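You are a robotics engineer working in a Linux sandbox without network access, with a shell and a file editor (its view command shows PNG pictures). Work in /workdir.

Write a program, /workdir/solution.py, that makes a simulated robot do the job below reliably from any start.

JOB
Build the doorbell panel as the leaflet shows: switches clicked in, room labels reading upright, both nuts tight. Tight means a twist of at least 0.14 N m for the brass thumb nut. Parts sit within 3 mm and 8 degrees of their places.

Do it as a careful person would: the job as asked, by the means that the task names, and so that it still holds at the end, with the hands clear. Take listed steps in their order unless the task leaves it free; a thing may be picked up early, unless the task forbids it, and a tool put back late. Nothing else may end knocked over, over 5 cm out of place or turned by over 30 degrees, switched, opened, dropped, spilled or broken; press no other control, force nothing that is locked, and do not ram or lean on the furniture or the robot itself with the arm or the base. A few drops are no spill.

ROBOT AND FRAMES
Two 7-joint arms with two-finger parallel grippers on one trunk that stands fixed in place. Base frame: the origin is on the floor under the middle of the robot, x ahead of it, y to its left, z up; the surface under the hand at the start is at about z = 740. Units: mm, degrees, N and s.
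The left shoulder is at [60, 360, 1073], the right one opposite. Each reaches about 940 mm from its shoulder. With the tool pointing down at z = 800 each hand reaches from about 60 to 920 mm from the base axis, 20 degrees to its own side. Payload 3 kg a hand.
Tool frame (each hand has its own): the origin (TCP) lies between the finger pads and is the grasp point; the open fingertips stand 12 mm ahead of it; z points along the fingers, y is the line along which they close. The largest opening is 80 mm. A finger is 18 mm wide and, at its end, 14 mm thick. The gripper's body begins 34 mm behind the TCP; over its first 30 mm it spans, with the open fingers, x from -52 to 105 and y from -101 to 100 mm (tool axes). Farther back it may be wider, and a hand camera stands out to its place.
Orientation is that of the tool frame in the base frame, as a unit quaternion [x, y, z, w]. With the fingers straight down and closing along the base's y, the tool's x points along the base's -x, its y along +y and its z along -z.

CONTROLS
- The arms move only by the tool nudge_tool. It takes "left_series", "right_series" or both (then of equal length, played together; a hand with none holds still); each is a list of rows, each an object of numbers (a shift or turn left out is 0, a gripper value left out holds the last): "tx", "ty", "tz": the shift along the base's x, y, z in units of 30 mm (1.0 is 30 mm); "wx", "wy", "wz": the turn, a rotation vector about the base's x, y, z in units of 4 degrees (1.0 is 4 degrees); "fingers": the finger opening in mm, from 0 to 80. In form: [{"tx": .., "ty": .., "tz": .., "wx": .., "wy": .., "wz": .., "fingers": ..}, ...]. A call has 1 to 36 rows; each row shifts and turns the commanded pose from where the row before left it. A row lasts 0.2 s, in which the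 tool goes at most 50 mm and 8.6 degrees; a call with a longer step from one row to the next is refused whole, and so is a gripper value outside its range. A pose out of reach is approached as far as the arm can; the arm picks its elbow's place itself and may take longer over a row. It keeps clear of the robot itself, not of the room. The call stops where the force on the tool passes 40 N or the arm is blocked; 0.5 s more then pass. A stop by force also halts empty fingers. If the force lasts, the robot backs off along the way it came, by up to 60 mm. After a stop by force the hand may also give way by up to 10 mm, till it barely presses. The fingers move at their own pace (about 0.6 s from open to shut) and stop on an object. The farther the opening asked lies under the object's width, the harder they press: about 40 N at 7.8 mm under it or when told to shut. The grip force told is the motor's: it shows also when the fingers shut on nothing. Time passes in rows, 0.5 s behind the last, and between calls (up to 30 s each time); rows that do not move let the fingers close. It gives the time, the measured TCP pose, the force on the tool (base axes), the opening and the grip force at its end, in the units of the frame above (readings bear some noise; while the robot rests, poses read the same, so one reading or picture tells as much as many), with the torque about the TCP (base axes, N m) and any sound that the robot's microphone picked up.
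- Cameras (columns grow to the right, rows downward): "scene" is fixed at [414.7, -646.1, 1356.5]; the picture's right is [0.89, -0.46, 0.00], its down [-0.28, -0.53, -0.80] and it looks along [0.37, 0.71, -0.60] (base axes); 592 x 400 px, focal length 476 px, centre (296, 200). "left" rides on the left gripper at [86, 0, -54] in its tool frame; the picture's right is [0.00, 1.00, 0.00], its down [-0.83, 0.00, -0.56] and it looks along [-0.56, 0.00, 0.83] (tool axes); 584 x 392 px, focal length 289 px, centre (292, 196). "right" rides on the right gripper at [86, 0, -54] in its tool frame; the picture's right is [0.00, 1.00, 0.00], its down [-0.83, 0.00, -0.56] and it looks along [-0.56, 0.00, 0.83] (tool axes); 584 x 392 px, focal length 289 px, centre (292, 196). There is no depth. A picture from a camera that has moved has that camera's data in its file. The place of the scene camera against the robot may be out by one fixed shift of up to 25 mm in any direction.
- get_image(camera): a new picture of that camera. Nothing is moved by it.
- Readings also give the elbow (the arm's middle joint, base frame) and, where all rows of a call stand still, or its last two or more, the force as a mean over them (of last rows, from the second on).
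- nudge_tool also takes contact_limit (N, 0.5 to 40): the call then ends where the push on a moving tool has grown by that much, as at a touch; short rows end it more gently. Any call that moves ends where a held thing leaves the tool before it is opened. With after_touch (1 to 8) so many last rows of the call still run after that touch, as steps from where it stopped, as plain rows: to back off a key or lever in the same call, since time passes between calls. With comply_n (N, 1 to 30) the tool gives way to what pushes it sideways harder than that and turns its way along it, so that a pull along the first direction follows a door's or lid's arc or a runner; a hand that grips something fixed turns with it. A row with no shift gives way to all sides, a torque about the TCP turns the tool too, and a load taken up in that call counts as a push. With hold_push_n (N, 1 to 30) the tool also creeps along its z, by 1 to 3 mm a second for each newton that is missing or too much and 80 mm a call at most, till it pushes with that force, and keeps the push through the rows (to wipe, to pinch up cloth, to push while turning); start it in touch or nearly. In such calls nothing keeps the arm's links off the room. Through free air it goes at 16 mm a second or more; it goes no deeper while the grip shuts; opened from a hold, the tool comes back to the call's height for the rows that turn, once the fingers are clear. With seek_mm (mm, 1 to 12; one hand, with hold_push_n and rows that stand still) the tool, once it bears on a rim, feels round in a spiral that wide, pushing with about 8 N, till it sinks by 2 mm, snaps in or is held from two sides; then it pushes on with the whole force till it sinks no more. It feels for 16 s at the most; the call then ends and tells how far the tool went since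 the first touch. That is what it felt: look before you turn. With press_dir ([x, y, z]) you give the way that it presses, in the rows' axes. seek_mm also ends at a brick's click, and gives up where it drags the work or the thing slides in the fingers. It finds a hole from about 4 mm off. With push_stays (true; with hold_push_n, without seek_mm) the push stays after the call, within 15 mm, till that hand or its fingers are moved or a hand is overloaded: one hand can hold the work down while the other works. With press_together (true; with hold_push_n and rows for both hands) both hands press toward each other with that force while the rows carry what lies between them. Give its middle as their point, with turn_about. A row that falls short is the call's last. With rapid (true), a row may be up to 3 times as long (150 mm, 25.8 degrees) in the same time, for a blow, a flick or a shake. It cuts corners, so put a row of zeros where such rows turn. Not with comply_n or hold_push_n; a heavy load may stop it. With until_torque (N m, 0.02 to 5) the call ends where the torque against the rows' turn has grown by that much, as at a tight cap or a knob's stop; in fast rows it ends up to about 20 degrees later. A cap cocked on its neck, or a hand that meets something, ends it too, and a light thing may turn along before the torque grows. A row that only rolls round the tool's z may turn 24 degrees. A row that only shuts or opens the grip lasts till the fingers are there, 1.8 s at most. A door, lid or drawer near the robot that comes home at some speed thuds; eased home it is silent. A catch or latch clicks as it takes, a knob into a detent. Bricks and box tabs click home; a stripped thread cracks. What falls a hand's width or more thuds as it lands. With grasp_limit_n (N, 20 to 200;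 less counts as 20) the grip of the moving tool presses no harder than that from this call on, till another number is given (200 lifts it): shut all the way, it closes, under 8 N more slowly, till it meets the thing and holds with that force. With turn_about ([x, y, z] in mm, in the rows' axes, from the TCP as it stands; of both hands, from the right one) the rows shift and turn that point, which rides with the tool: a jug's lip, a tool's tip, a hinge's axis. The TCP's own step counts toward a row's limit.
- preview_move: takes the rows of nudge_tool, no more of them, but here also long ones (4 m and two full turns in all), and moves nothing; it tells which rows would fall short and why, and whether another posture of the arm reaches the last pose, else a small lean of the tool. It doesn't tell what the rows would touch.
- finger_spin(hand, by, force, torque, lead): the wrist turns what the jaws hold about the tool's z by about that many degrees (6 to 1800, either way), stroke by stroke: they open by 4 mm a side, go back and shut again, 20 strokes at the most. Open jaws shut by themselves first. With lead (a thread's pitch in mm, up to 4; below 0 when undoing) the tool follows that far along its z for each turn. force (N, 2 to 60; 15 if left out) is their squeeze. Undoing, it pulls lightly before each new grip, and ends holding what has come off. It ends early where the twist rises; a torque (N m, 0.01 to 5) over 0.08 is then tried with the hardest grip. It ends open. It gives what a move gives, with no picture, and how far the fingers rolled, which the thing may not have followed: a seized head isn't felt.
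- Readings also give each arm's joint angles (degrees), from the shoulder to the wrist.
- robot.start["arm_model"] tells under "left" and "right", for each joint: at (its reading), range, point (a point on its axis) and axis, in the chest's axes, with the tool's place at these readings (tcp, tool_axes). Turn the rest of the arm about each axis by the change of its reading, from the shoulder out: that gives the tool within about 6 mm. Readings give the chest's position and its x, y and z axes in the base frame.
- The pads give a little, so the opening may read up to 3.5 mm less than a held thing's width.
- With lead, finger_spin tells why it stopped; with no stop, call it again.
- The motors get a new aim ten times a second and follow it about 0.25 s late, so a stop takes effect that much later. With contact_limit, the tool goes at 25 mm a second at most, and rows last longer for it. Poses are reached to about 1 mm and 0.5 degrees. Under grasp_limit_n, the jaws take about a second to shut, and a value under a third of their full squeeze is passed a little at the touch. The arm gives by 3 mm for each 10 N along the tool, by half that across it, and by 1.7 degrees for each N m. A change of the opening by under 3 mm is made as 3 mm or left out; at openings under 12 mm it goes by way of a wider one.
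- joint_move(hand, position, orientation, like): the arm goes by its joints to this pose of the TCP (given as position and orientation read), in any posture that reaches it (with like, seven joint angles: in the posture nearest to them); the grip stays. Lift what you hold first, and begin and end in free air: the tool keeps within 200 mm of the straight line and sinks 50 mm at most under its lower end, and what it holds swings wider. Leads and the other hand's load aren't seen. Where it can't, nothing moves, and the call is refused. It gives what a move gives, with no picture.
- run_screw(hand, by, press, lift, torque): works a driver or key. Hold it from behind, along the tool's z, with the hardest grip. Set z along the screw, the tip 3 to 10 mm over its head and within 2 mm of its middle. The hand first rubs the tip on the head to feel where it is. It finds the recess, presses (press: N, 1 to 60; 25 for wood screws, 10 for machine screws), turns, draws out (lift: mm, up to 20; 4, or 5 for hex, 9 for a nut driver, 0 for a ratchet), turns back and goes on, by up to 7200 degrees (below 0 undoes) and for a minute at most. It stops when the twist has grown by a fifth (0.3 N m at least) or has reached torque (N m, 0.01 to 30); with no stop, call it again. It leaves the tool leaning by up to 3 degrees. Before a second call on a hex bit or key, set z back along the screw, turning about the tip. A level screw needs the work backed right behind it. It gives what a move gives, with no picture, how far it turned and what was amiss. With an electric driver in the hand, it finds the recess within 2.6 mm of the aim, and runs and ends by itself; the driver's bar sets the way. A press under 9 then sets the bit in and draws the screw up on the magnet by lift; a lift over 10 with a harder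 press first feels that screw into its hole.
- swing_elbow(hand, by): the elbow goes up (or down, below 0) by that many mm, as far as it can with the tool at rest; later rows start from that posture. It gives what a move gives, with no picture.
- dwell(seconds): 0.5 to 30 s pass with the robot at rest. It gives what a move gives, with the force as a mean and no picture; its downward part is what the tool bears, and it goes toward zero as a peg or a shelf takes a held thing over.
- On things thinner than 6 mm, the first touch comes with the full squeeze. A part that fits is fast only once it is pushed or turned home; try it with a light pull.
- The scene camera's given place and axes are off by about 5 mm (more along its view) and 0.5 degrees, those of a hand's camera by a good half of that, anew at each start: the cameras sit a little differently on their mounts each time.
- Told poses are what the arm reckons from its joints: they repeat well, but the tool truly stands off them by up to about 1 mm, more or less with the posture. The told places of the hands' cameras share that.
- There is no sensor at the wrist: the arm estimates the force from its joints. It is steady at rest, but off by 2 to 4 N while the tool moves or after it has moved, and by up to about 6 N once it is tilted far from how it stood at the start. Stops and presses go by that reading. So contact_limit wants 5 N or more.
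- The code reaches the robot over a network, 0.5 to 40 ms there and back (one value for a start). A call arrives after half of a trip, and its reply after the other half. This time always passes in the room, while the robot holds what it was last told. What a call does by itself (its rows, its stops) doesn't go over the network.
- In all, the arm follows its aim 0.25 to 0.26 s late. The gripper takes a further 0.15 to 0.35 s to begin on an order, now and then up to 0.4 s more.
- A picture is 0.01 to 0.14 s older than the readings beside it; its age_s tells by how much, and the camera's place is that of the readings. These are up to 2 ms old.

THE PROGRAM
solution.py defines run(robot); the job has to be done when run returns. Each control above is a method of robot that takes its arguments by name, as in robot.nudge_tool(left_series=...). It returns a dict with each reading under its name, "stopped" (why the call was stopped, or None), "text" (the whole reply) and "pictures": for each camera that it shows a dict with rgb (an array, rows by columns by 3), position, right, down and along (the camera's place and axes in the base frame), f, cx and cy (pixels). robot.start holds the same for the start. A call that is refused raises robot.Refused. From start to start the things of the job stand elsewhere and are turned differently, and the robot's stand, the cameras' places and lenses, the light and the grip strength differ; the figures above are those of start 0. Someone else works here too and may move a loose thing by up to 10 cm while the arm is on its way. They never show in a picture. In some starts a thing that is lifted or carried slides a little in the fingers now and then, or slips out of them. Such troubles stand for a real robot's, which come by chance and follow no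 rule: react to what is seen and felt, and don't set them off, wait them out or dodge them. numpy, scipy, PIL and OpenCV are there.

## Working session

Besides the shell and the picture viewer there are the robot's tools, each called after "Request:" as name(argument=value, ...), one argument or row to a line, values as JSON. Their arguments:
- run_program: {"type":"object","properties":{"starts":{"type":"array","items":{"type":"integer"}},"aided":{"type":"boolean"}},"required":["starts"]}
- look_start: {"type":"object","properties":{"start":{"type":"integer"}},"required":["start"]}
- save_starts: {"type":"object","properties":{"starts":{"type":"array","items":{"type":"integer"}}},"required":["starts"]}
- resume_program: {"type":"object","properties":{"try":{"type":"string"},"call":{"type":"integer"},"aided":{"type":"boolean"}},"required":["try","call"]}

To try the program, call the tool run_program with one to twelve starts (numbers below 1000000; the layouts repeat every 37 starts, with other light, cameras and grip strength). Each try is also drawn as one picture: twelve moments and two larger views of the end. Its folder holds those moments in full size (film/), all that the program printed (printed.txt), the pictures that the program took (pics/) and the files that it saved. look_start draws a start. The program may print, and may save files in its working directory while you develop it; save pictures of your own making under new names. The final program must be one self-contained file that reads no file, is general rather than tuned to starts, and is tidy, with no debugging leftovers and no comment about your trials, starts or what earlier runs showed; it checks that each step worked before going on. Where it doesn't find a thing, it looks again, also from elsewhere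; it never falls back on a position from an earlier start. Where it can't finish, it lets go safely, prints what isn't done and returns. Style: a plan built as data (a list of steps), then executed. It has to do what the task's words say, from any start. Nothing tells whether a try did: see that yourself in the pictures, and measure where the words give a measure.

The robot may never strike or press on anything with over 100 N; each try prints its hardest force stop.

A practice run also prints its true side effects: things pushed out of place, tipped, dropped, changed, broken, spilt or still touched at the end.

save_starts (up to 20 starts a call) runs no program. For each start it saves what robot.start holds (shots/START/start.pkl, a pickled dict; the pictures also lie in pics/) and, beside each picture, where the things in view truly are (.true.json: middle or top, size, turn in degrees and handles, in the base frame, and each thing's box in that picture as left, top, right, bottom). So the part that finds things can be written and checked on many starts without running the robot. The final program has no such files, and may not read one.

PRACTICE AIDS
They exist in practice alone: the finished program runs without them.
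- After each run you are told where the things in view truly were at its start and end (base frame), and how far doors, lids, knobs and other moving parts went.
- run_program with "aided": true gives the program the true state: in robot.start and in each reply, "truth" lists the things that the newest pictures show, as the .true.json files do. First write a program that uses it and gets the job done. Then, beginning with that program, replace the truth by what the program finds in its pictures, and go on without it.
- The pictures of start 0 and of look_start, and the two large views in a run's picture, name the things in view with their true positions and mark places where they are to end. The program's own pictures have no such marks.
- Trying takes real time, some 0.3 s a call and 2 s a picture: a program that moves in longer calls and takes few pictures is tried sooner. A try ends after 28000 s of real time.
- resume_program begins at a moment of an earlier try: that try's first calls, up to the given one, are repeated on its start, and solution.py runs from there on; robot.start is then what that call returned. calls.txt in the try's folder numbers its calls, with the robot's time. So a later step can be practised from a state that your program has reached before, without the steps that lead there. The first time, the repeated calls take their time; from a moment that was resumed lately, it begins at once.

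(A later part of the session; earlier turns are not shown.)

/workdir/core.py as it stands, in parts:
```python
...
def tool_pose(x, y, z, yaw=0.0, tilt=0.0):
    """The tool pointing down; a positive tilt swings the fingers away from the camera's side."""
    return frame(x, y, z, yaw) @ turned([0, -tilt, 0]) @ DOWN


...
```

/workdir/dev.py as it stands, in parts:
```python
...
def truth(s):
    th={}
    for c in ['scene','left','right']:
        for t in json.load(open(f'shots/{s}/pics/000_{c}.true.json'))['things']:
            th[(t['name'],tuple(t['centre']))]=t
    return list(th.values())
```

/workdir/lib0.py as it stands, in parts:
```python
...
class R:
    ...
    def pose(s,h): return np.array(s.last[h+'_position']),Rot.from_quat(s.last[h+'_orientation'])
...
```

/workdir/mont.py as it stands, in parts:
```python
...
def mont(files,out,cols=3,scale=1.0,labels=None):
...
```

```bash
cd /workdir && cat exp1.py devwrap.py build.py dev.py vw.py mont.py
```

```text
np.set_printoptions(suppress=True,linewidth=200)
def show(T): return np.round(np.r_[T[:3,3],heading(T),lean(T)],2)
FLAT=(5,5,2,.05,.05,5)
def locate(h,shape,guess,others=(),r=3,turns=(0,),spread=FLAT):
    v=h.look(); p,sc=search(v,shape,guess,r,1,turns,others); p,sh=fit([v],shape,p,spread,others)
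    print('fit',show(p),round(sc,2),round(sh,2)); return p,v
def pick(h,shape,guess,tipz,yaw,op,force=200,spread=FLAT):
    x,y,z=guess[:3,3]
    h.move(tool_pose(x,y,830,yaw),opening=op+10)
    h.move(tool_pose(x,y,z+tipz+TIP+25,yaw))
    p,v=locate(h,shape,guess,spread=spread)
    yaw=yaw+wrap(heading(p)-yaw,90) if shape not in(NUT,BUTTON) else yaw
    x,y=p[:2,3]
    h.move(tool_pose(x,y,z+tipz+TIP+20,yaw),tool_pose(x,y,z+tipz+TIP,yaw),pace=10,opening=op)
    p,v=locate(h,shape,p,r=0,spread=spread)
    h.jaws(0,grasp_limit_n=force)
    p,v=locate(h,shape,p,r=1,spread=spread)
    inh=inverse(v.tool)@p; print('inhand',np.round(inh[:3,3],2))
    h.move(shifted(h.aim,z=825-h.aim[2,3]))
    p,v=locate(h,shape,h.pose@inh,r=0,spread=spread); inh2=inverse(v.tool)@p; print('inhand',np.round(inh2[:3,3],2))
    return inh
def align(h,shape,inh,plate,seat,above,others=(),spread=(.5,.5,.5,.05,.05,1),off=(0,0)):
    for k in range(2):
        goal=plate@seat
        if shape in(NUT,BUTTON): goal=frame(*goal[:3,3],heading(plate))
        t=shifted(goal@inverse(inh),off[0],off[1],above)
        h.move(*([shifted(t,z=h.aim[2,3]-t[2,3])] if k==0 else []),t)
        v=h.look()
        p,sh=fit([v],shape,v.tool@inh,spread); inh2=inverse(v.tool)@p
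        oth=[(shape,p)]+[(s,plate@q) for s,q in others]
        plate,sc=search(v,PLATE,plate,2,1,(0,),oth)
        plate,sh2=fit([v],PLATE,plate,FLAT,oth)
        print('held',np.round(inh2[:3,3],2),round(sh,2),'plate',show(plate),round(sh2,2),'rel',show(inverse(plate@seat)@p))
    return plate
def run(robot):
    L,R=Hand(robot,'left'),Hand(robot,'right')
    for h in(L,R): h.calibrate(h.look())
    plate=frame(721,-75,740,-2)
    R.move(tool_pose(677,-73,830,-2),opening=66)
    plate,v=locate(R,PLATE,plate)
    g=plate@tool_pose(LABEL_X[2],0,DECK+1+TIP)
    R.move(g,pace=10); R.jaws(0,grasp_limit_n=30)
    R.move(shifted(g,-75),pace=10); R.jaws(66); R.move(shifted(g,-75,0,60))
    plate,v=locate(R,PLATE,shifted(plate,-75),r=6)
    R.move(tool_pose(560,-350,950))
    inh=pick(L,SWITCH,frame(689,122,744,2),5.5,0,40)
    seat=frame(SWITCH_X[1],0,DECK)
    plate=align(L,SWITCH,inh,plate,seat,7)
    z0=(plate@seat@inverse(inh))[2,3];print('seated z',z0)
    L.move(shifted(L.aim,z=-10),pace=1,contact_limit=6); L.look()
    L.take(L.nudge([{}]*5,hold_push_n=10),None); L.look()
    L.take(L.nudge([{}]*10,hold_push_n=20),None)
    L.take(L.nudge([{}]*10,hold_push_n=30),None); L.look()
    L.jaws(34); L.move(shifted(L.aim,z=25))
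    p,v=locate(L,SWITCH,plate@seat,r=1); plate,sh=fit([v],PLATE,plate,FLAT,[(SWITCH,p)]); print('rel',show(inverse(plate)@p))
    inh=pick(L,SWITCH,frame(691,64,744,2),5.5,0,40)
    seat=frame(SWITCH_X[2],0,DECK)
    plate=align(L,SWITCH,inh,plate,seat,7,off=(1.2,1.0))
    z0=(plate@seat@inverse(inh))[2,3];print('seated z',z0)
    L.move(shifted(L.aim,z=-10),pace=1,contact_limit=6); L.look()
    L.take(L.nudge([{}]*5,hold_push_n=25,seek_mm=3),None); L.look()
    L.jaws(34); L.move(shifted(L.aim,z=25))
    p,v=locate(L,SWITCH,plate@seat,r=1); plate,sh=fit([v],PLATE,plate,FLAT,[(SWITCH,p)]); print('rel',show(inverse(plate)@p))
    L.move(shifted(L.aim,z=50),tool_pose(560,350,950))
    inh=pick(R,LABEL,frame(661,-224,744,7),8,7,60)
    seat=frame(LABEL_X[1],0,DECK)
    plate=align(R,LABEL,inh,plate,seat,9)
    z0=(plate@seat@inverse(inh))[2,3];print('seated z',z0)
    R.move(shifted(R.aim,z=-12),pace=1,contact_limit=6); R.look()
    R.take(R.nudge([{}]*5,hold_push_n=12,seek_mm=3),None); R.look()
    R.jaws(52); R.move(shifted(R.aim,z=25))
    p,v=locate(R,LABEL,plate@seat,r=1); plate,sh=fit([v],PLATE,plate,FLAT,[(LABEL,p)]); print('rel',show(inverse(plate)@p))
    R.move(shifted(R.aim,z=50),tool_pose(560,-350,950))
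    RS=(5,5,2,.05,.05,.05)
    inh=pick(L,BUTTON,frame(764,124,744,0),6,0,40,25,RS)
    seat=frame(SWITCH_X[1],0,DECK+13)
    plate=align(L,BUTTON,inh,plate,seat,10,spread=(.5,.5,.5,.05,.05,.05))
    z0=(plate@seat@inverse(inh))[2,3];print('seated z',z0)
    L.move(shifted(L.aim,z=-12),pace=1,contact_limit=6); L.look()
    L.take(L.nudge([{}]*5,hold_push_n=12,seek_mm=3),None); L.look()
    L.jaws(34); L.move(shifted(L.aim,z=25))
    p,v=locate(L,BUTTON,plate@seat,r=2,spread=(5,5,5,.05,.05,.05)); print('rel',show(inverse(plate)@p))
    L.move(tool_pose(650,-70,810,-70));L.look()
import pickle as _pk, time as _tm
class _Rec:
    def __init__(s,robot):
        s.r=robot; s.start=robot.start; s.Refused=robot.Refused; s.log=[('start',{},s.strip(robot.start))]; s.n=0
    def strip(s,o):
        o=dict(o); o['pictures']={k:{a:(cv2.imencode('.png',b,[16,1])[1].tobytes() if a=='rgb' else b) for a,b in v.items()} for k,v in o.get('pictures',{}).items()}; return o
    def __getattr__(s,name):
        def call(**kw):
            s.n+=1
            try: o=getattr(s.r,name)(**kw)
            except s.r.Refused as e:
                print(f'   #{s.n} {name} REFUSED {e}'); s.log.append((name,kw,str(e))); raise
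            s.log.append((name,kw,s.strip(o)))
            if name=='preview_move': print(f'   #{s.n} preview',o['text'][:300])
            elif name!='get_image':
                h=kw.get('hand') or ('left' if 'left_series' in kw else 'right' if 'right_series' in kw else getattr(s,'h','left')); s.h=h
                opt={k:v for k,v in kw.items() if 'series' not in k}
                std=('left_','right_','chest','clock','left joints','right joints')
                extra=[l for l in o['text'].split('\n') if not l.startswith(std)]
                print(f"   #{s.n} t{o['clock']} {name[:5]} {h[0]} {o[h+'_position']} F{o[h+'_ft_force']} w{o[h+'_gripper_width']} g{o[h+'_grip_force']} j4 {o[h+'_joint angles'][3]:.0f}",opt or '',' | '.join(extra)[:420])
            return o
        return call
    def save(s): _pk.dump(s.log,open('log.pkl','wb'))
_run=run
def run(robot):
    r=_Rec(robot)
    try: _run(r)
    finally: r.save()
import sys,glob
parts=sorted(glob.glob('/workdir/src/*.py'))
txt=''.join(open(p).read() for p in parts)
open('/workdir/core.py','w').write(txt)
for extra in sys.argv[1:]: txt+='\n\n'+open(extra).read()
open('/workdir/solution.py','w').write(txt)
import json,pickle,numpy as np,cv2,glob,os
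from mont import mont
def loadpic(path):
    path=path[:-4] if path.endswith('.png') else path
    d=json.load(open(path+'.json'))
    for k in('position','right','down','along'): d[k]=np.array(d[k],float)
    d['rgb']=cv2.imread(path+'.png')[:,:,::-1].copy()
    return d
def proj(c,P):
    d=np.asarray(P,float)-c['position']
    z=d@c['along']
    return np.stack([c['cx']+c['f']*(d@c['right'])/z,c['cy']+c['f']*(d@c['down'])/z],-1)
def ortho(c,z,x0,x1,y0,y1,res=1.0):
    X,Y=np.meshgrid(np.arange(x1,x0,-res),np.arange(y1,y0,-res),indexing='ij')
    uv=proj(c,np.stack([X,Y,np.full_like(X,z)],-1)).astype(np.float32)-0.5
    return cv2.remap(c['rgb'],uv[...,0],uv[...,1],cv2.INTER_CUBIC)[:,:,::-1].copy()
def truth(s):
    th={}
    for c in ['scene','left','right']:
        for t in json.load(open(f'shots/{s}/pics/000_{c}.true.json'))['things']:
            th[(t['name'],tuple(t['centre']))]=t
    return list(th.values())
import sys,glob,cv2,numpy as np
from mont import mont
# vw.py run cols scale idx...   (idx = position in the list of pictures or file name)
run=glob.glob(f'runs/{sys.argv[1]}*')[0]
fs=[glob.glob(f'{run}/pics/{n}*.png')[0] for n in sys.argv[4:]]
mont([np.clip((cv2.imread(f)/255.)**.7*255,0,255).astype(np.uint8) for f in fs],'v/a.png',int(sys.argv[2]),float(sys.argv[3]),sys.argv[4:])
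import sys,cv2,numpy as np
def mont(files,out,cols=3,scale=1.0,labels=None):
    ims=[cv2.imread(f) if isinstance(f,str) else f for f in files]
    h=max(i.shape[0] for i in ims);w=max(i.shape[1] for i in ims)
    rows=(len(ims)+cols-1)//cols
    M=np.zeros((rows*h,cols*w,3),np.uint8)
    for k,i in enumerate(ims):
        i=i.copy()
        if labels: cv2.putText(i,str(labels[k]),(3,14),0,0.5,(0,255,255),1)
        M[(k//cols)*h:(k//cols)*h+i.shape[0],(k%cols)*w:(k%cols)*w+i.shape[1]]=i
    if scale!=1: M=cv2.resize(M,None,fx=scale,fy=scale,interpolation=cv2.INTER_CUBIC if scale>1 else cv2.INTER_AREA)
    cv2.imwrite(out,M)
if __name__=='__main__':
    mont(sys.argv[4:],sys.argv[1],int(sys.argv[2]),float(sys.argv[3]))
```

View /workdir/start0/pics/000_scene.png

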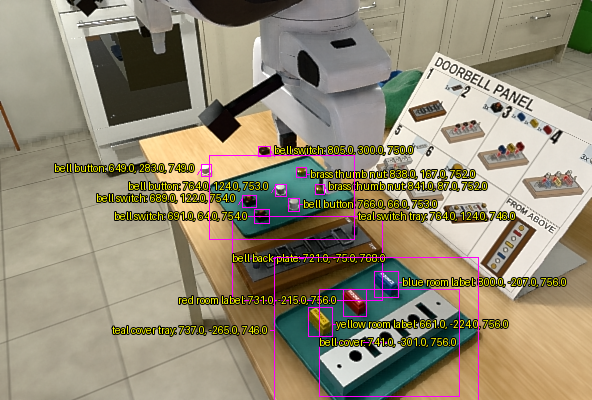

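```bash
cd /workdir && ls runs/008_start0 runs/008_start0/pics | head -80; cat shots/0/pics/000_scene.true.json | head -c 3500; echo; python3 -c "
from mont import mont
mont([f'shots/{s}/pics/000_{c}.png' for s in (0,2,7) for c in ('scene','left','right')],'v/a.png',3,1.0)"
```

```text
runs/008_start0:
calls.txt
film
film.png
log.pkl
pics
printed.txt
solution.py

runs/008_start0/pics:
000_left.json
000_left.png
000_right.json
000_right.png
000_scene.json
000_scene.png
001_left.json
001_left.png
002_right.json
002_right.png
004_right.json
004_right.png
012_right.json
012_right.png
017_left.json
017_left.png
019_left.json
019_left.png
021_left.json
021_left.png
023_left.json
023_left.png
026_left.json
026_left.png
028_left.json
028_left.png
030_left.json
030_left.png
032_left.json
032_left.png
036_left.json
036_left.png
040_left.json
040_left.png
043_left.json
043_left.png
045_left.json
045_left.png
048_left.json
048_left.png
050_left.json
050_left.png
052_left.json
052_left.png
054_left.json
054_left.png
057_left.json
057_left.png
060_left.json
060_left.png
063_left.json
063_left.png
068_right.json
068_right.png
071_right.json
071_right.png
073_right.json
073_right.png
075_right.json
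075_right.png
077_right.json
077_right.png
080_right.json
080_right.png
082_right.json
082_right.png
085_right.json
085_right.png
088_right.json
088_right.png
{"time_s": 0.0, "things": [{"name": "bell back plate", "centre": [721.0, -75.0, 768.0], "size": [110.0, 256.0, 55.0], "yaw": -92.0, "tilt": 0, "foot_top_z": [740.0, 795.0], "box": [232, 216, 382, 300]}, {"name": "bell button", "centre": [649.0, 283.0, 749.0], "size": [23.0, 23.0, 19.0], "yaw": -17.0, "tilt": 0, "foot_top_z": [740.0, 759.0], "box": [201, 164, 211, 176]}, {"name": "red room label", "centre": [731.0, -215.0, 756.0], "size": [40.0, 16.0, 24.0], "yaw": -83.0, "tilt": 0, "foot_top_z": [744.0, 768.0], "box": [343, 289, 366, 316]}, {"name": "bell button", "centre": [764.0, 124.0, 753.0], "size": [23.0, 23.0, 19.0], "yaw": 92.0, "tilt": 0, "foot_top_z": [744.0, 763.0], "box": [275, 184, 286, 196]}, {"name": "yellow room label", "centre": [661.0, -224.0, 756.0], "size": [40.0, 16.0, 24.0], "yaw": -83.0, "tilt": 0, "foot_top_z": [744.0, 768.0], "box": [308, 307, 332, 336]}, {"name": "bell button", "centre": [766.0, 66.0, 753.0], "size": [23.0, 23.0, 19.0], "yaw": 92.0, "tilt": 0, "foot_top_z": [744.0, 763.0], "box": [288, 198, 299, 211]}, {"name": "blue room label", "centre": [800.0, -207.0, 756.0], "size": [40.0, 16.0, 24.0], "yaw": -83.0, "tilt": 0, "foot_top_z": [744.0, 768.0], "box": [374, 271, 398, 297]}, {"name": "bell cover", "centre": [741.0, -301.0, 756.0], "size": [56.0, 230.0, 24.0], "yaw": -83.0, "tilt": 0, "foot_top_z": [744.0, 768.0], "box": [319, 289, 459, 396]}, {"name": "bell switch", "centre": [805.0, 300.0, 750.0], "size": [22.0, 22.0, 20.0], "yaw": 94.0, "tilt": 0, "foot_top_z": [740.0, 760.0], "box": [258, 146, 270, 156]}, {"name": "bell switch", "centre": [689.0, 122.0, 754.0], "size": [22.0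, 22.0, 20.0], "yaw": -88.0, "tilt": 0, "foot_top_z": [744.0, 764.0], "box": [242, 195, 256, 207]}, {"name": "bell switch", "centre": [691.0, 64.0, 754.0], "size": [22.0, 22.0, 20.0], "yaw": -88.0, "tilt": 0, "foot_top_z": [744.0, 764.0], "box": [254, 209, 269, 223]}, {"name": "brass thumb nut", "centre": [838.0, 167.0, 752.0], "size": [22.0, 22.0, 16.0], "yaw": 92.0, "tilt": 0, "foot_top_z": [744.0, 760.0], "box": [296, 167, 306, 177]}, {"name": "brass thumb nut", "centre": [841.0, 87.0, 752.0], "size": [22.0, 22.0, 16.0], "yaw": 92.0, "tilt": 0, "foot_top_z": [744.0, 760.0], "box": [315, 184, 324, 194]}, {"name": "teal cover tray", "centre": [737.0, -265.0, 746.0], "size": [200.0, 260.0, 12.0], "yaw": -83.0, "tilt": 0, "foot_top_z": [740.0, 752.0], "box": [274, 257, 478, 400]}, {"name": "teal switch tray", "centre": [764.0, 124.0, 746.0], "size": [200.0, 260.0, 12.0], "yaw": -88.0, "tilt": 0, "foot_top_z": [740.0, 752.0], "box": [209, 155, 354, 239]}]}
```

View /workdir/v/a.png

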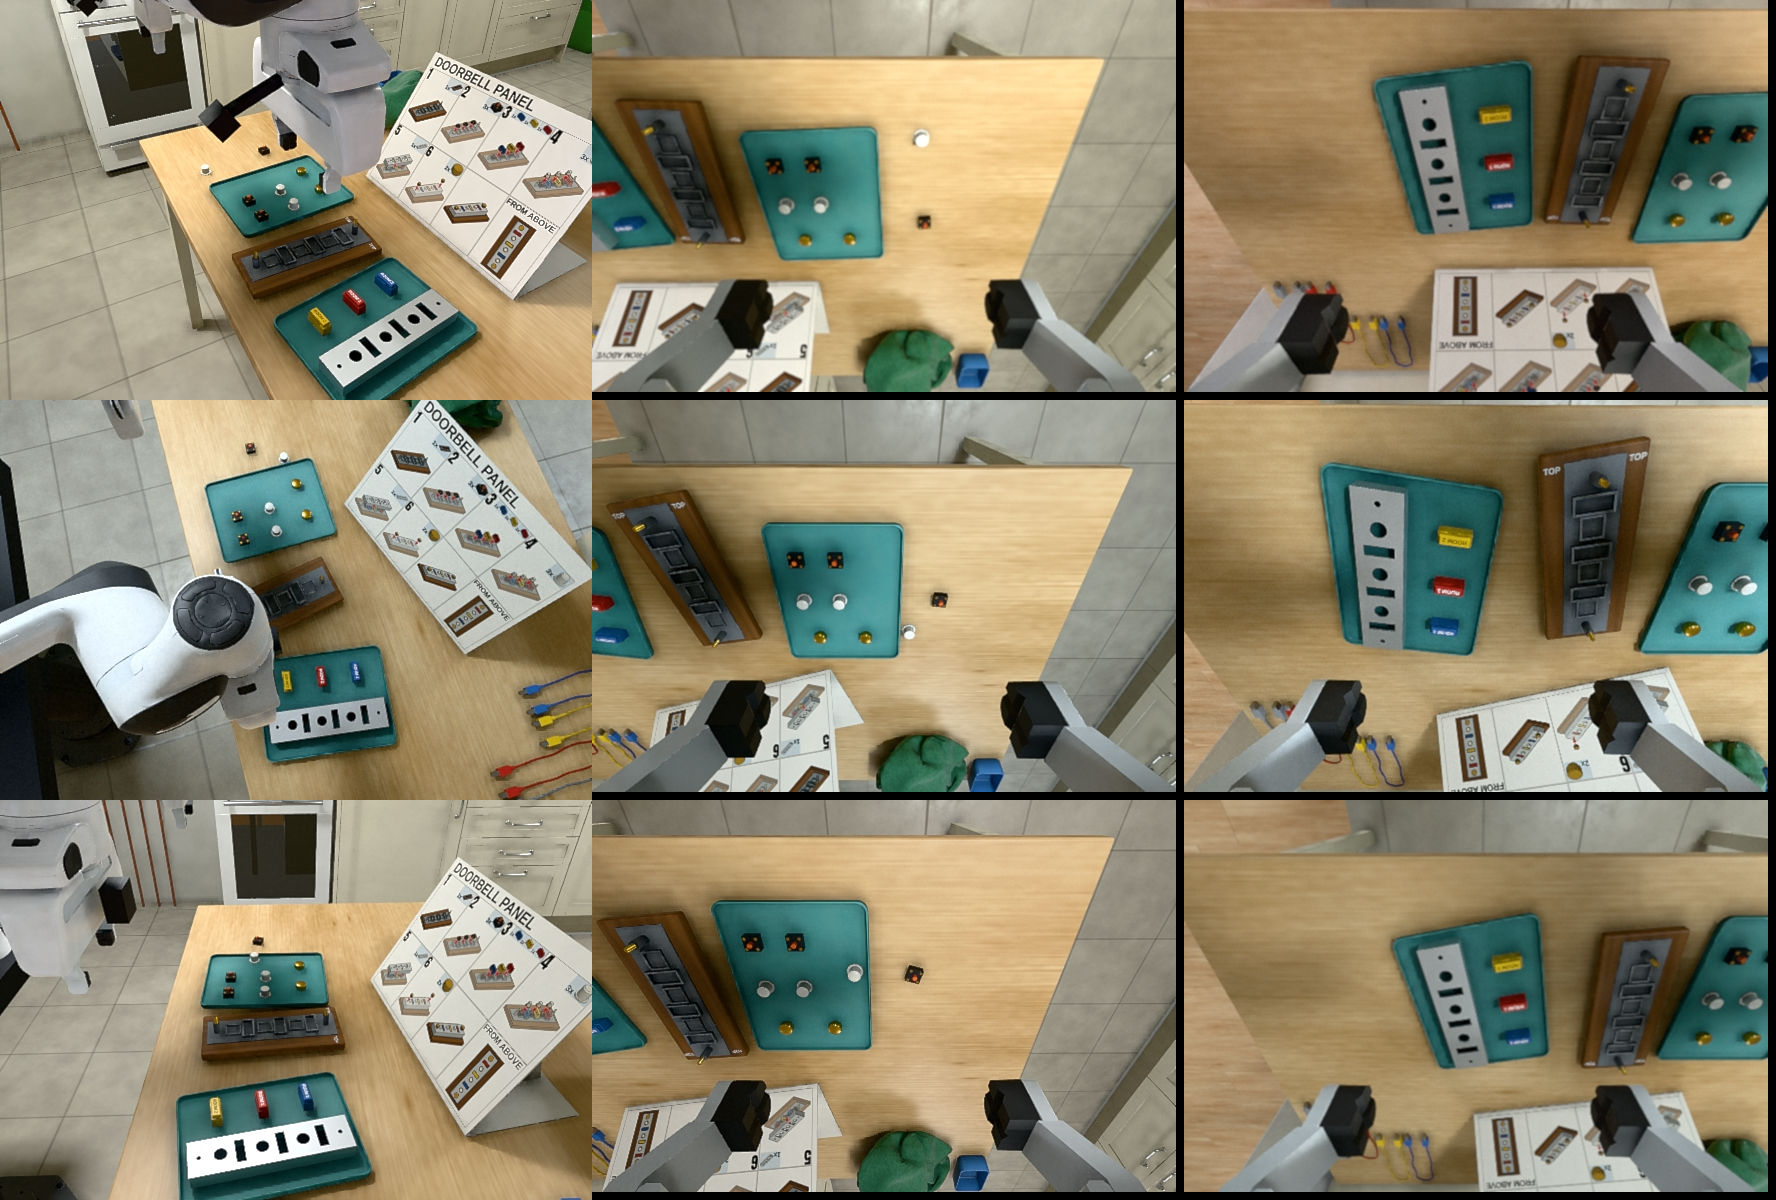

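```bash
cd /workdir && cat > st2.py <<'E'
from dev import *
from core import *
def margin(sh,pose):
    axis=pose[:3,2]; reach=pose[:3,3]-207*axis-sh; along=reach@axis
    return 716-np.hypot(along,np.linalg.norm(reach-along*axis)-88)
for s in range(37):
    out=[]
    th=truth(s)
    for t in th:
        n=t['name']
        if 'tray' in n or 'plate' in n: continue
        x,y,_=t['centre']; best=None
        for side in(1,-1):
            sh=np.array([60,360*side,1073.]); yaw=np.degrees(np.arctan2(y-sh[1],x-sh[0]))
            for tilt in range(0,50):
                if margin(sh,tool_pose(x,y,762,yaw,tilt))>2: break
            if best is None or tilt<best[0]: best=(tilt,'L' if side>0 else 'R')
        if best[0]>0: out.append(f"{n.split()[-1][:3] if 'label' not in n else n[:3]}({x:.0f},{y:.0f}){best[1]}{best[0]}")
    p=[t for t in th if 'plate' in t['name']][0]
    tr=[t for t in th if 'tray' in t['name']]
    print(s,p['centre'][:2],p['yaw'],[(t['centre'][:2],t['yaw']) for t in tr],' '.join(out))
E
python3 st2.py; python3 - <<'E'
import pickle
s=pickle.load(open('/workdir/shots/0/start.pkl','rb'))
print(s.keys()); print(s['arm_model']['left']); print(s['text'][:1500])
E
```

```text
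0 [721.0, -75.0] -92.0 [([737.0, -265.0], -83.0), ([764.0, 124.0], -88.0)] nut(838,167)L3 nut(841,87)L11
1 [759.0, -28.0] -90.0 [([729.0, -248.0], -82.0), ([745.0, 170.0], -90.0)] 
2 [705.0, -49.0] 99.0 [([738.0, -272.0], -98.0), ([745.0, 170.0], -90.0)] 
3 [805.0, -75.0] -80.0 [([758.0, -292.0], -81.0), ([795.0, 120.0], -90.0)] nut(870,160)L13 nut(870,80)L23
4 [750.0, -93.0] 92.0 [([727.0, -341.0], -106.0), ([789.0, 119.0], -99.0)] nut(870,147)L15 nut(857,68)L19
5 [712.0, -43.0] 73.0 [([745.0, 170.0], -90.0), ([711.0, -290.0], -100.0)] 
6 [804.0, -40.0] -86.0 [([734.0, -257.0], -76.0), ([745.0, 170.0], -90.0)] 
7 [761.0, 35.0] -85.0 [([755.0, -191.0], -79.0), ([745.0, 220.0], -90.0)] 
8 [758.0, -79.0] -92.0 [([731.0, 106.0], -90.0), ([761.0, -292.0], -77.0)] nut(806,66)L3
9 [738.0, -24.0] -96.0 [([770.0, -279.0], -64.0), ([752.0, 183.0], -89.0)] nut(827,143)L1
10 [781.0, -57.0] -88.0 [([720.0, -287.0], -75.0), ([745.0, 170.0], -90.0)] 
11 [813.0, -38.0] -92.0 [([745.0, 170.0], -90.0), ([745.0, -260.0], -83.0)] 
12 [715.0, 8.0] 73.0 [([755.0, -245.0], -81.0), ([745.0, 220.0], -90.0)] 
13 [792.0, 59.0] -96.0 [([745.0, 270.0], -90.0), ([691.0, -160.0], -90.0)] 
14 [794.0, -40.0] -96.0 [([719.0, -240.0], -91.0), ([745.0, 170.0], -90.0)] 
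15 [726.0, -92.0] 86.0 [([745.0, 120.0], -90.0), ([725.0, -286.0], -96.0)] nut(820,80)L5
16 [795.0, -30.0] -96.0 [([753.0, -279.0], -85.0), ([745.0, 170.0], -90.0)] 
17 [769.0, 64.0] -93.0 [([766.0, -144.0], -76.0), ([745.0, 270.0], -90.0)] blu(822,-79)R6
18 [776.0, -53.0] -82.0 [([743.0, -297.0], -97.0), ([745.0, 170.0], -90.0)] 
19 [773.0, 36.0] -85.0 [([732.0, -195.0], -85.0), ([745.0, 220.0], -90.0)] 
20 [774.0, 17.0] -103.0 [([733.0, -202.0], -89.0), ([745.0, 220.0], -90.0)] 
21 [757.0, -45.0] 78.0 [([745.0, 170.0], -90.0), ([744.0, -274.0], -97.0)] 
22 [741.0, -37.0] -104.0 [([741.0, -246.0], -90.0), ([745.0, 170.0], -90.0)] 
23 [731.0, 36.0] 96.0 [([710.0, -189.0], -81.0), ([745.0, 270.0], -90.0)] 
24 [738.0, -111.0] -87.0 [([756.0, 121.0], -94.0)] nut(834,155)L2 nut(828,75)L8
25 [791.0, 51.0] -80.0 [([734.0, -169.0], -92.0)] 
26 [697.0, -113.0] -89.0 [([745.0, 70.0], -90.0), ([710.0, -324.0], -98.0)] nut(820,110)L2 nut(820,30)L11
27 [766.0, -137.0] -98.0 [([719.0, -381.0], -73.0), ([745.0, 70.0], -90.0)] nut(820,110)L2 nut(820,30)L11
28 [782.0, 53.0] 82.0 [([727.0, -177.0], -89.0), ([745.0, 270.0], -90.0)] 
29 [759.0, -29.0] -95.0 [([745.0, 170.0], -90.0), ([723.0, -215.0], -88.0)] 
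30 [789.0, -52.0] -94.0 [([738.0, -297.0], -79.0), ([745.0, 170.0], -90.0)] 
31 [737.0, -102.0] 89.0 [([773.0, -347.0], -58.0), ([745.0, 70.0], -90.0)] nut(820,110)L2 nut(820,30)L11
32 [807.0, -21.0] -93.0 [([717.0, -245.0], -76.0), ([745.0, 170.0], -90.0)] 
33 [756.0, -152.0] -76.0 [([789.0, 70.0], -90.0), ([754.0, -377.0], -82.0)] but(790,12)L5 nut(864,111)L16 nut(864,31)L29
34 [807.0, 86.0] -94.0 [([729.0, -195.0], -73.0)] 
35 [752.0, -12.0] 89.0 [([727.0, -220.0], -95.0), ([745.0, 220.0], -90.0)] 
36 [799.0, -12.0] -94.0 [([734.0, -251.0], -78.0), ([745.0, 170.0], -90.0)] 
dict_keys(['stopped', 'text', 'clock', 'left_position', 'left_orientation', 'left_ft_force', 'left_wrist_torque', 'left_gripper_width', 'left_grip_force', 'left_joint angles', 'left_elbow', 'right_position', 'right_orientation', 'right_ft_force', 'right_wrist_torque', 'right_gripper_width', 'right_grip_force', 'right_joint angles', 'right_elbow', 'chest position', 'chest axes', 'pictures', 'arm_model'])
{'at': [7.2, -3.73, 7.32, 121.35, 0.53, 62.42, 14.22], 'range': [[-164.0, 164.0], [-99.0, 99.0], [-164.0, 164.0], [6.0, 174.0], [-164.0, 164.0], [-33.0, 179.0], [-209.0, 119.0]], 'point': [[60.0, 360.0, 0.0], [60.0, 360.0, 0.0], [39.6, 362.6, 315.3], [119.3, 341.9, 320.7], [485.9, 248.0, 215.6], [485.9, 248.0, 215.6], [571.1, 226.3, 108.5]], 'axis': [[0.0, 0.0, -1.0], [0.1253, 0.9921, 0.0], [0.0646, -0.0082, -0.9979], [0.2505, 0.9681, 0.0083], [-0.8586, 0.2182, 0.464], [0.2463, 0.9692, 0.0], [0.001, -0.0003, 1.0]], 'slides': [False, False, False, False, False, False, False], 'tcp': [571.0, 226.3, 8.5], 'tool_axes': [[-1.0, 0.0006, 0.001], [0.0006, 1.0, 0.0003], [-0.001, 0.0003, -1.0]]}
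clock: 0.0
left_position: [571.0, 226.6, 1081.6]
left_orientation: [0.0, 1.0, 0.0, -0.001]
left_ft_force: [0.0, 0.0, 0.0]
left_wrist_torque: [0.0, 0.0, 0.0]
left_gripper_width: 80.0
left_grip_force: 0.0
left_joint angles: [7.2, -3.7, 7.3, 121.3, 0.5, 62.4, 14.2]
left_elbow: [119.0, 341.9, 1394.1]
right_position: [619.6, -252.3, 1082.8]
right_orientation: [0.0, 1.0, 0.0, 0.0]
right_ft_force: [0.0, 0.0, 0.0]
right_wrist_torque: [0.0, 0.0, 0.0]
right_gripper_width: 80.0
right_grip_force: 0.1
right_joint angles: [6.1, 3.3, 4.9, 112.7, -0.3, 64.0, 11.1]
right_elbow: [159.0, -342.0, 1384.1]
chest position: [0.1, 0.0, 1072.9]
chest axes: [[1.0, 0.0004, 0.0], [-0.0004, 1.0, 0.0], [0.0, 0.0, 1.0]]
```

```bash
cd /workdir && cat runs/008_start0/printed.txt | cut -c1-330 | head -120
```

```text
   #3 t2.9 nudge r [676.6, -74.0, 830.6] F[-0.7, -1.2, 0.2] w65.9 g0.1 j4 96  
fit [ 7.2135e+02 -7.5740e+01  7.4285e+02 -1.9100e+00  4.0000e-02] 0.5 0.9
   #5 t4.7 nudge r [677.0, -74.7, 776.4] F[-0.5, -0.6, 0.7] w65.9 g0.1 j4 94  
   #6 t6.6 nudge r [676.7, -74.3, 776.3] F[0.5, -1.0, 0.2] w46.4 g28.2 j4 95 {'grasp_limit_n': 30} 
   #7 t9.5 nudge r [602.9, -74.5, 775.4] F[0.4, 1.5, -0.7] w46.4 g28.1 j4 112  
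   #8 t11.3 nudge r [603.1, -74.4, 776.2] F[0.0, 0.3, 0.5] w66.3 g0.1 j4 112  
   #9 t12.3 nudge r [602.3, -74.4, 835.8] F[0.3, 0.3, -1.1] w66.3 g0.0 j4 113  
fit [ 6.4944e+02 -7.6630e+01  7.4241e+02 -2.1000e+00  9.0000e-02] 0.75 0.93
   #11 t15.4 nudge r [561.4, -349.2, 949.8] F[-1.0, 0.0, 0.1] w66.3 g0.0 j4 136  
   #12 t17.8 nudge l [688.9, 121.7, 829.5] F[-2.0, 0.7, 0.5] w50.0 g0.0 j4 98  
   #13 t18.7 nudge l [688.8, 121.7, 786.6] F[1.2, -1.4, 0.9] w50.0 g0.1 j4 97  
fit [689.71 121.41 744.25   2.35   0.  ] 0.82 0.97
   #15 t19.8 nudge l [690.1, 121.9, 761.6] F[-1.1, -2.3, 1.1] w40.1 g0.2 j4 95  
fit [690.31 121.71 744.42   2.31   0.  ] 0.69 0.9
   #17 t21.2 nudge l [690.1, 122.0, 761.5] F[-0.8, -2.2, 0.9] w21.1 g40.3 j4 95 {'grasp_limit_n': 200} 
fit [6.9040e+02 1.2195e+02 7.4423e+02 2.3200e+00 1.0000e-02] 0.76 0.9
inhand [-0.32 -0.04 17.27]
   #19 t22.2 nudge l [689.6, 121.8, 824.0] F[-0.2, 1.0, -0.4] w21.1 g39.7 j4 98  
fit [6.9062e+02 1.2180e+02 8.0609e+02 2.4200e+00 1.7000e-01] 0.74 0.86
inhand [-1.06 -0.03 17.91]
   #21 t24.4 nudge l [636.2, -76.6, 787.8] F[-1.2, -1.0, 0.6] w21.1 g39.7 j4 82  
held [-0.25  0.   17.31] 0.91 plate [ 6.4884e+02 -7.6030e+01  7.4146e+02 -1.9400e+00  1.1000e-01] 0.84 rel [ 0.56 -1.06  8.56 -0.44  0.54]
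   #23 t25.2 nudge l [635.8, -75.8, 786.1] F[-1.6, -0.3, 0.2] w21.1 g39.4 j4 82  
held [-0.21 -0.02 17.31] 0.89 plate [ 6.4869e+02 -7.6200e+01  7.4140e+02 -1.9800e+00  1.2000e-01] 0.84 rel [ 0.14 -0.08  6.92  0.09  0.2 ]
seated z 779.1352148021354
   #25 t27.8 nudge l [636.4, -76.3, 779.6] F[-0.6, 0.4, 4.6] w21.1 g40.2 j4 81 {'contact_limit': 6} 
   #27 t29.4 nudge l [636.2, -76.2, 778.3] F[-1.7, 2.4, 10.6] w21.1 g39.9 j4 81 {'hold_push_n': 10} heard: snap
   #29 t31.9 nudge l [636.2, -76.2, 778.3] F[-5.6, 5.4, 21.4] w21.1 g40.1 j4 81 {'hold_push_n': 20} 
   #30 t34.4 nudge l [636.2, -76.4, 778.2] F[-10.0, 8.9, 30.5] w21.1 g39.8 j4 81 {'hold_push_n': 30} 
   #32 t36.6 nudge l [636.5, -76.5, 778.1] F[-0.2, -0.3, -1.6] w34.0 g0.1 j4 81  
   #33 t37.4 nudge l [635.4, -75.8, 786.7] F[-2.1, -0.1, -0.1] w34.0 g0.1 j4 82  
fit [ 6.3579e+02 -7.6190e+01  7.6275e+02 -1.6300e+00  1.2000e-01] 0.7 0.92
rel [-1.259e+01  2.000e-02  2.095e+01  3.500e-01  0.000e+00]
   #35 t39.0 nudge l [690.4, 63.9, 829.8] F[-0.7, -0.7, -0.5] w50.2 g0.1 j4 91  
   #36 t39.9 nudge l [691.4, 64.4, 786.6] F[1.0, -1.7, -0.4] w50.2 g0.0 j4 90  
fit [691.79  63.54 744.4    2.41   0.  ] 0.79 0.97
   #38 t41.1 nudge l [692.3, 63.0, 761.7] F[0.3, 1.4, -1.3] w40.1 g0.1 j4 88  
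fit [692.37  63.52 744.17   2.44   0.  ] 0.77 0.91
   #40 t42.4 nudge l [692.3, 63.0, 761.6] F[0.3, 1.3, -1.2] w21.1 g40.2 j4 88 {'grasp_limit_n': 200} 
fit [6.9260e+02 6.2950e+01 7.4396e+02 2.4500e+00 1.0000e-02] 0.7 0.89
inhand [-3.300e-01  1.000e-02  1.764e+01]
   #42 t43.4 nudge l [692.1, 63.6, 825.3] F[-1.3, 0.9, -0.8] w21.1 g39.8 j4 90  
fit [6.9300e+02 6.3580e+01 8.0711e+02 2.5000e+00 1.5000e-01] 0.73 0.89
inhand [-9.500e-01 -1.000e-02  1.819e+01]
   #44 t45.5 nudge l [578.5, -73.6, 799.7] F[0.4, -1.2, -0.7] w0.0 g30.8 j4 96  stopped in row 8 (left hand): the held thing left the tool; the commanded pose is now the measured one
held [-0.07 -0.06 17.97] 0.5 plate [ 6.4837e+02 -7.6660e+01  7.4136e+02 -2.0600e+00  1.2000e-01] 0.83 rel [ 1.05  0.43 20.03  0.2   0.11]
   #46 t46.3 nudge l [577.8, -73.2, 786.5] F[-0.1, -0.7, 0.6] w0.0 g30.3 j4 96  
held [-0.65 -0.03 17.27] 0.45 plate [ 6.4820e+02 -7.6230e+01  7.4145e+02 -1.5900e+00  1.3000e-01] 0.58 rel [ 1.09  0.98  7.44 -0.16  0.08]
seated z 779.4351928436394
   #48 t48.9 nudge l [578.6, -73.5, 776.8] F[0.2, 0.3, 1.3] w0.0 g30.3 j4 96 {'contact_limit': 6} 
   #50 t65.9 nudge l [575.6, -68.6, 775.7] F[-0.8, 2.3, 8.3] w0.0 g30.8 j4 97 {'hold_push_n': 25, 'seek_mm': 3} the left tool went since the first touch: [-2.7, 5.0, -0.6]
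   #52 t68.1 nudge l [575.5, -68.5, 775.8] F[-0.1, -0.2, -0.5] w34.0 g0.0 j4 97  
   #53 t68.8 nudge l [574.6, -68.2, 795.9] F[0.2, 0.8, 0.5] w34.0 g0.1 j4 98  
fit [ 5.7737e+02 -7.3020e+01  7.5997e+02 -1.1500e+00  1.3000e-01] 0.32 0.37
rel [-6.837e+01  6.400e-01  1.866e+01 -2.900e-01  1.000e-02]
   #55 t72.4 nudge l [560.5, 350.3, 950.4] F[1.1, 0.1, 1.0] w34.0 g0.0 j4 136  
   #56 t74.9 nudge r [660.5, -224.6, 830.2] F[0.4, -0.1, -0.2] w70.3 g0.0 j4 113  
   #57 t76.5 nudge r [661.2, -223.8, 789.4] F[-1.2, -0.6, 0.2] w70.3 g0.1 j4 112  
fit [ 661.14 -224.1   746.88    6.94    0.  ] 0.67 0.81
   #59 t77.7 nudge r [661.1, -223.8, 764.0] F[-0.4, -0.8, 0.6] w59.7 g0.0 j4 110  
fit [ 660.55 -224.    746.87    6.88    0.  ] 0.68 0.74
   #61 t79.6 nudge r [661.0, -224.0, 763.8] F[-0.1, -0.7, 0.0] w39.0 g40.2 j4 110 {'grasp_limit_n': 200} 
fit [ 6.6077e+02 -2.2418e+02  7.4696e+02  2.7400e+00  1.0000e-02] 0.66 0.55
inhand [ 0.32 -0.19 16.84]
   #63 t80.6 nudge r [660.8, -224.4, 824.6] F[1.3, -0.5, -0.5] w39.0 g40.2 j4 113  
fit [ 6.6058e+02 -2.2467e+02  8.0784e+02  2.2700e+00  3.0000e-02] 0.73 0.54
inhand [ 0.31 -0.27 16.76]
   #65 t82.5 nudge r [659.9, -74.9, 787.3] F[-0.3, -0.4, 1.4] w39.0 g40.5 j4 100  
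held [ 0.57 -0.18 16.82] 0.56 plate [ 6.4661e+02 -7.6710e+01  7.4179e+02 -1.1700e+00  1.3000e-01] 0.27 rel [-1.44  1.91  8.15  0.77  0.3 ]
   #67 t83.4 nudge r [661.1, -76.5, 787.6] F[-0.1, -1.2, 0.3] w39.0 g39.6 j4 100  
held [ 0.43 -0.19 16.71] 0.54 plate [ 6.4652e+02 -7.6840e+01  7.4240e+02 -1.1300e+00  1.4000e-01] 0.29 rel [ 0.01  0.45  7.95 -0.36  0.25]
seated z 779.7795366718824
   #69 t85.3 nudge r [661.4, -76.3, 786.6] F[-0.6, -0.1, 0.4] w39.0 g39.9 j4 100 {'contact_limit': 6} stopped in row 7 (right hand): the force on the tool changed by as much as was asked; the commanded pose now lies on the row's line, as far along as the tool got
   #71 t102.5 nudge r [661.7, -79.5, 786.5] F[2.7, 0.4, 7.7] w39.0 g39.3 j4 100 {'hold_push_n': 12, 'seek_mm': 3} the right tool went since the first touch: [0.0, -3.3, -0.1]
   #73 t104.3 nudge r [661.4, -79.2, 786.5] F[0.3, 0.5, -0.3] w52.1 g0.1 j4 100  
   #74 t105.0 nudge r [660.3, -80.9, 806.9] F[0.1, -1.3, -0.8] w52.1 g0.0 j4 101  
fit [ 6.5952e+02 -7.7240e+01  7.6285e+02  3.7200e+00  1.4000e-01] 0.6 0.64
rel [ 1.334e+01 -8.000e-01  2.067e+01  5.690e+00  1.000e-02]
   #76 t107.8 nudge r [558.9, -349.8, 949.5] F[0.6, 0.3, -1.2] w52.1 g0.0 j4 136  
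   #77 t110.4 nudge l [764.2, 124.1, 830.1] F[-0.4, -0.2, -0.5] w50.0 g0.0 j4 76  
   #78 t111.3 nudge l [764.6, 124.0, 787.5] F[-1.9, 0.7, -1.0] w50.0 g0.0 j4 74  
fit [762.91 124.58 745.78   0.     0.  ] 0.85 0.93
   #80 t112.5 nudge l [763.2, 124.6, 762.1] F[-0.5, 0.3, 0.4] w40.1 g0.0 j4 73  
fit [762.97 124.47 745.28   0.     0.  ] 0.82 0.81
   #82 t114.4 nudge l [763.2, 124.6, 762.2] F[-0.6, 0.4, 0.4] w16.7 g23.3 j4 73 {'grasp_limit_n': 25} 
fit [763.2  124.6  745.21   0.     0.  ] 0.7 0.77
inhand [ 0.04  0.05 16.99]
   #84 t115.6 nudge l [763.4, 124.5, 825.5] F[0.3, 1.7, 1.0] w16.7 g23.0 j4 76  
fit [7.6218e+02 1.2471e+02 8.0943e+02 1.0000e-02 4.0000e-02] 0.72 0.74
inhand [ 1.26  0.25 16.07]
   #86 t117.7 nudge l [633.8, -75.9, 803.2] F[-0.2, 0.2, 1.8] w16.7 g22.8 j4 83  
held [ 0.04 -0.17 17.07] 0.65 plate [ 6.4544e+02 -7.5790e+01  7.4175e+02 -1.5200e+00  1.5000e-01] 0.44 rel [ 1.16 -0.59 10.91 -0.55  0.23]
   #88 t118.5 nudge l [632.9, -75.8, 802.8] F[-0.9, -0.3, 0.6] w16.7 g23.1 j4 83  
held [ 0.02 -0.17 17.04] 0.67 plate [ 6.4543e+02 -7.6440e+01  7.4154e+02 -1.3100e+00  1.5000e-01] 0.46 rel [ 0.27  0.18 10.74 -0.24  0.2 ]
seated z 792.0017427630021
   #90 t120.7 nudge l [633.2, -76.3, 798.8] F[-1.0, -0.5, 1.9] w16.7 g23.6 j4 83 {'contact_limit': 6} stopped in row 8 (left hand): the force on the tool changed by as much as was asked; the commanded pose now lies on the row's line, as far along as the tool got
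   #92 t126.0 nudge l [633.1, -72.0, 792.6] F[-1.9, 0.1, 0.0] w16.7 g22.7 j4 84 {'hold_push_n': 12, 'seek_mm': 3} the left tool went since the first touch: [-0.4, 4.5, -6.1] | stopped in row 5 (left hand): it sank and bears again, or is held from two sides; the commanded pose is now the measured one
   #94 t127.4 nudge l [633.1, -72.0, 792.5] F[-1.5, 0.3, -0.9] w33.8 g0.1 j4 84  
   #95 t128.1 nudge l [633.5, -72.0, 816.8] F[-1.9, 0.2, -0.8] w33.8 g0.1 j4 84  
fit [ 6.3180e+02 -7.2050e+01  7.7689e+02 -1.3100e+00  1.5000e-01] 0.5 0.93
rel [-13.64   4.09  35.38   0.     0.  ]
   #97 t130.7 nudge l [650.0, -70.1, 810.2] F[0.4, 0.4, -0.8] w33.8 g0.1 j4 79  
```

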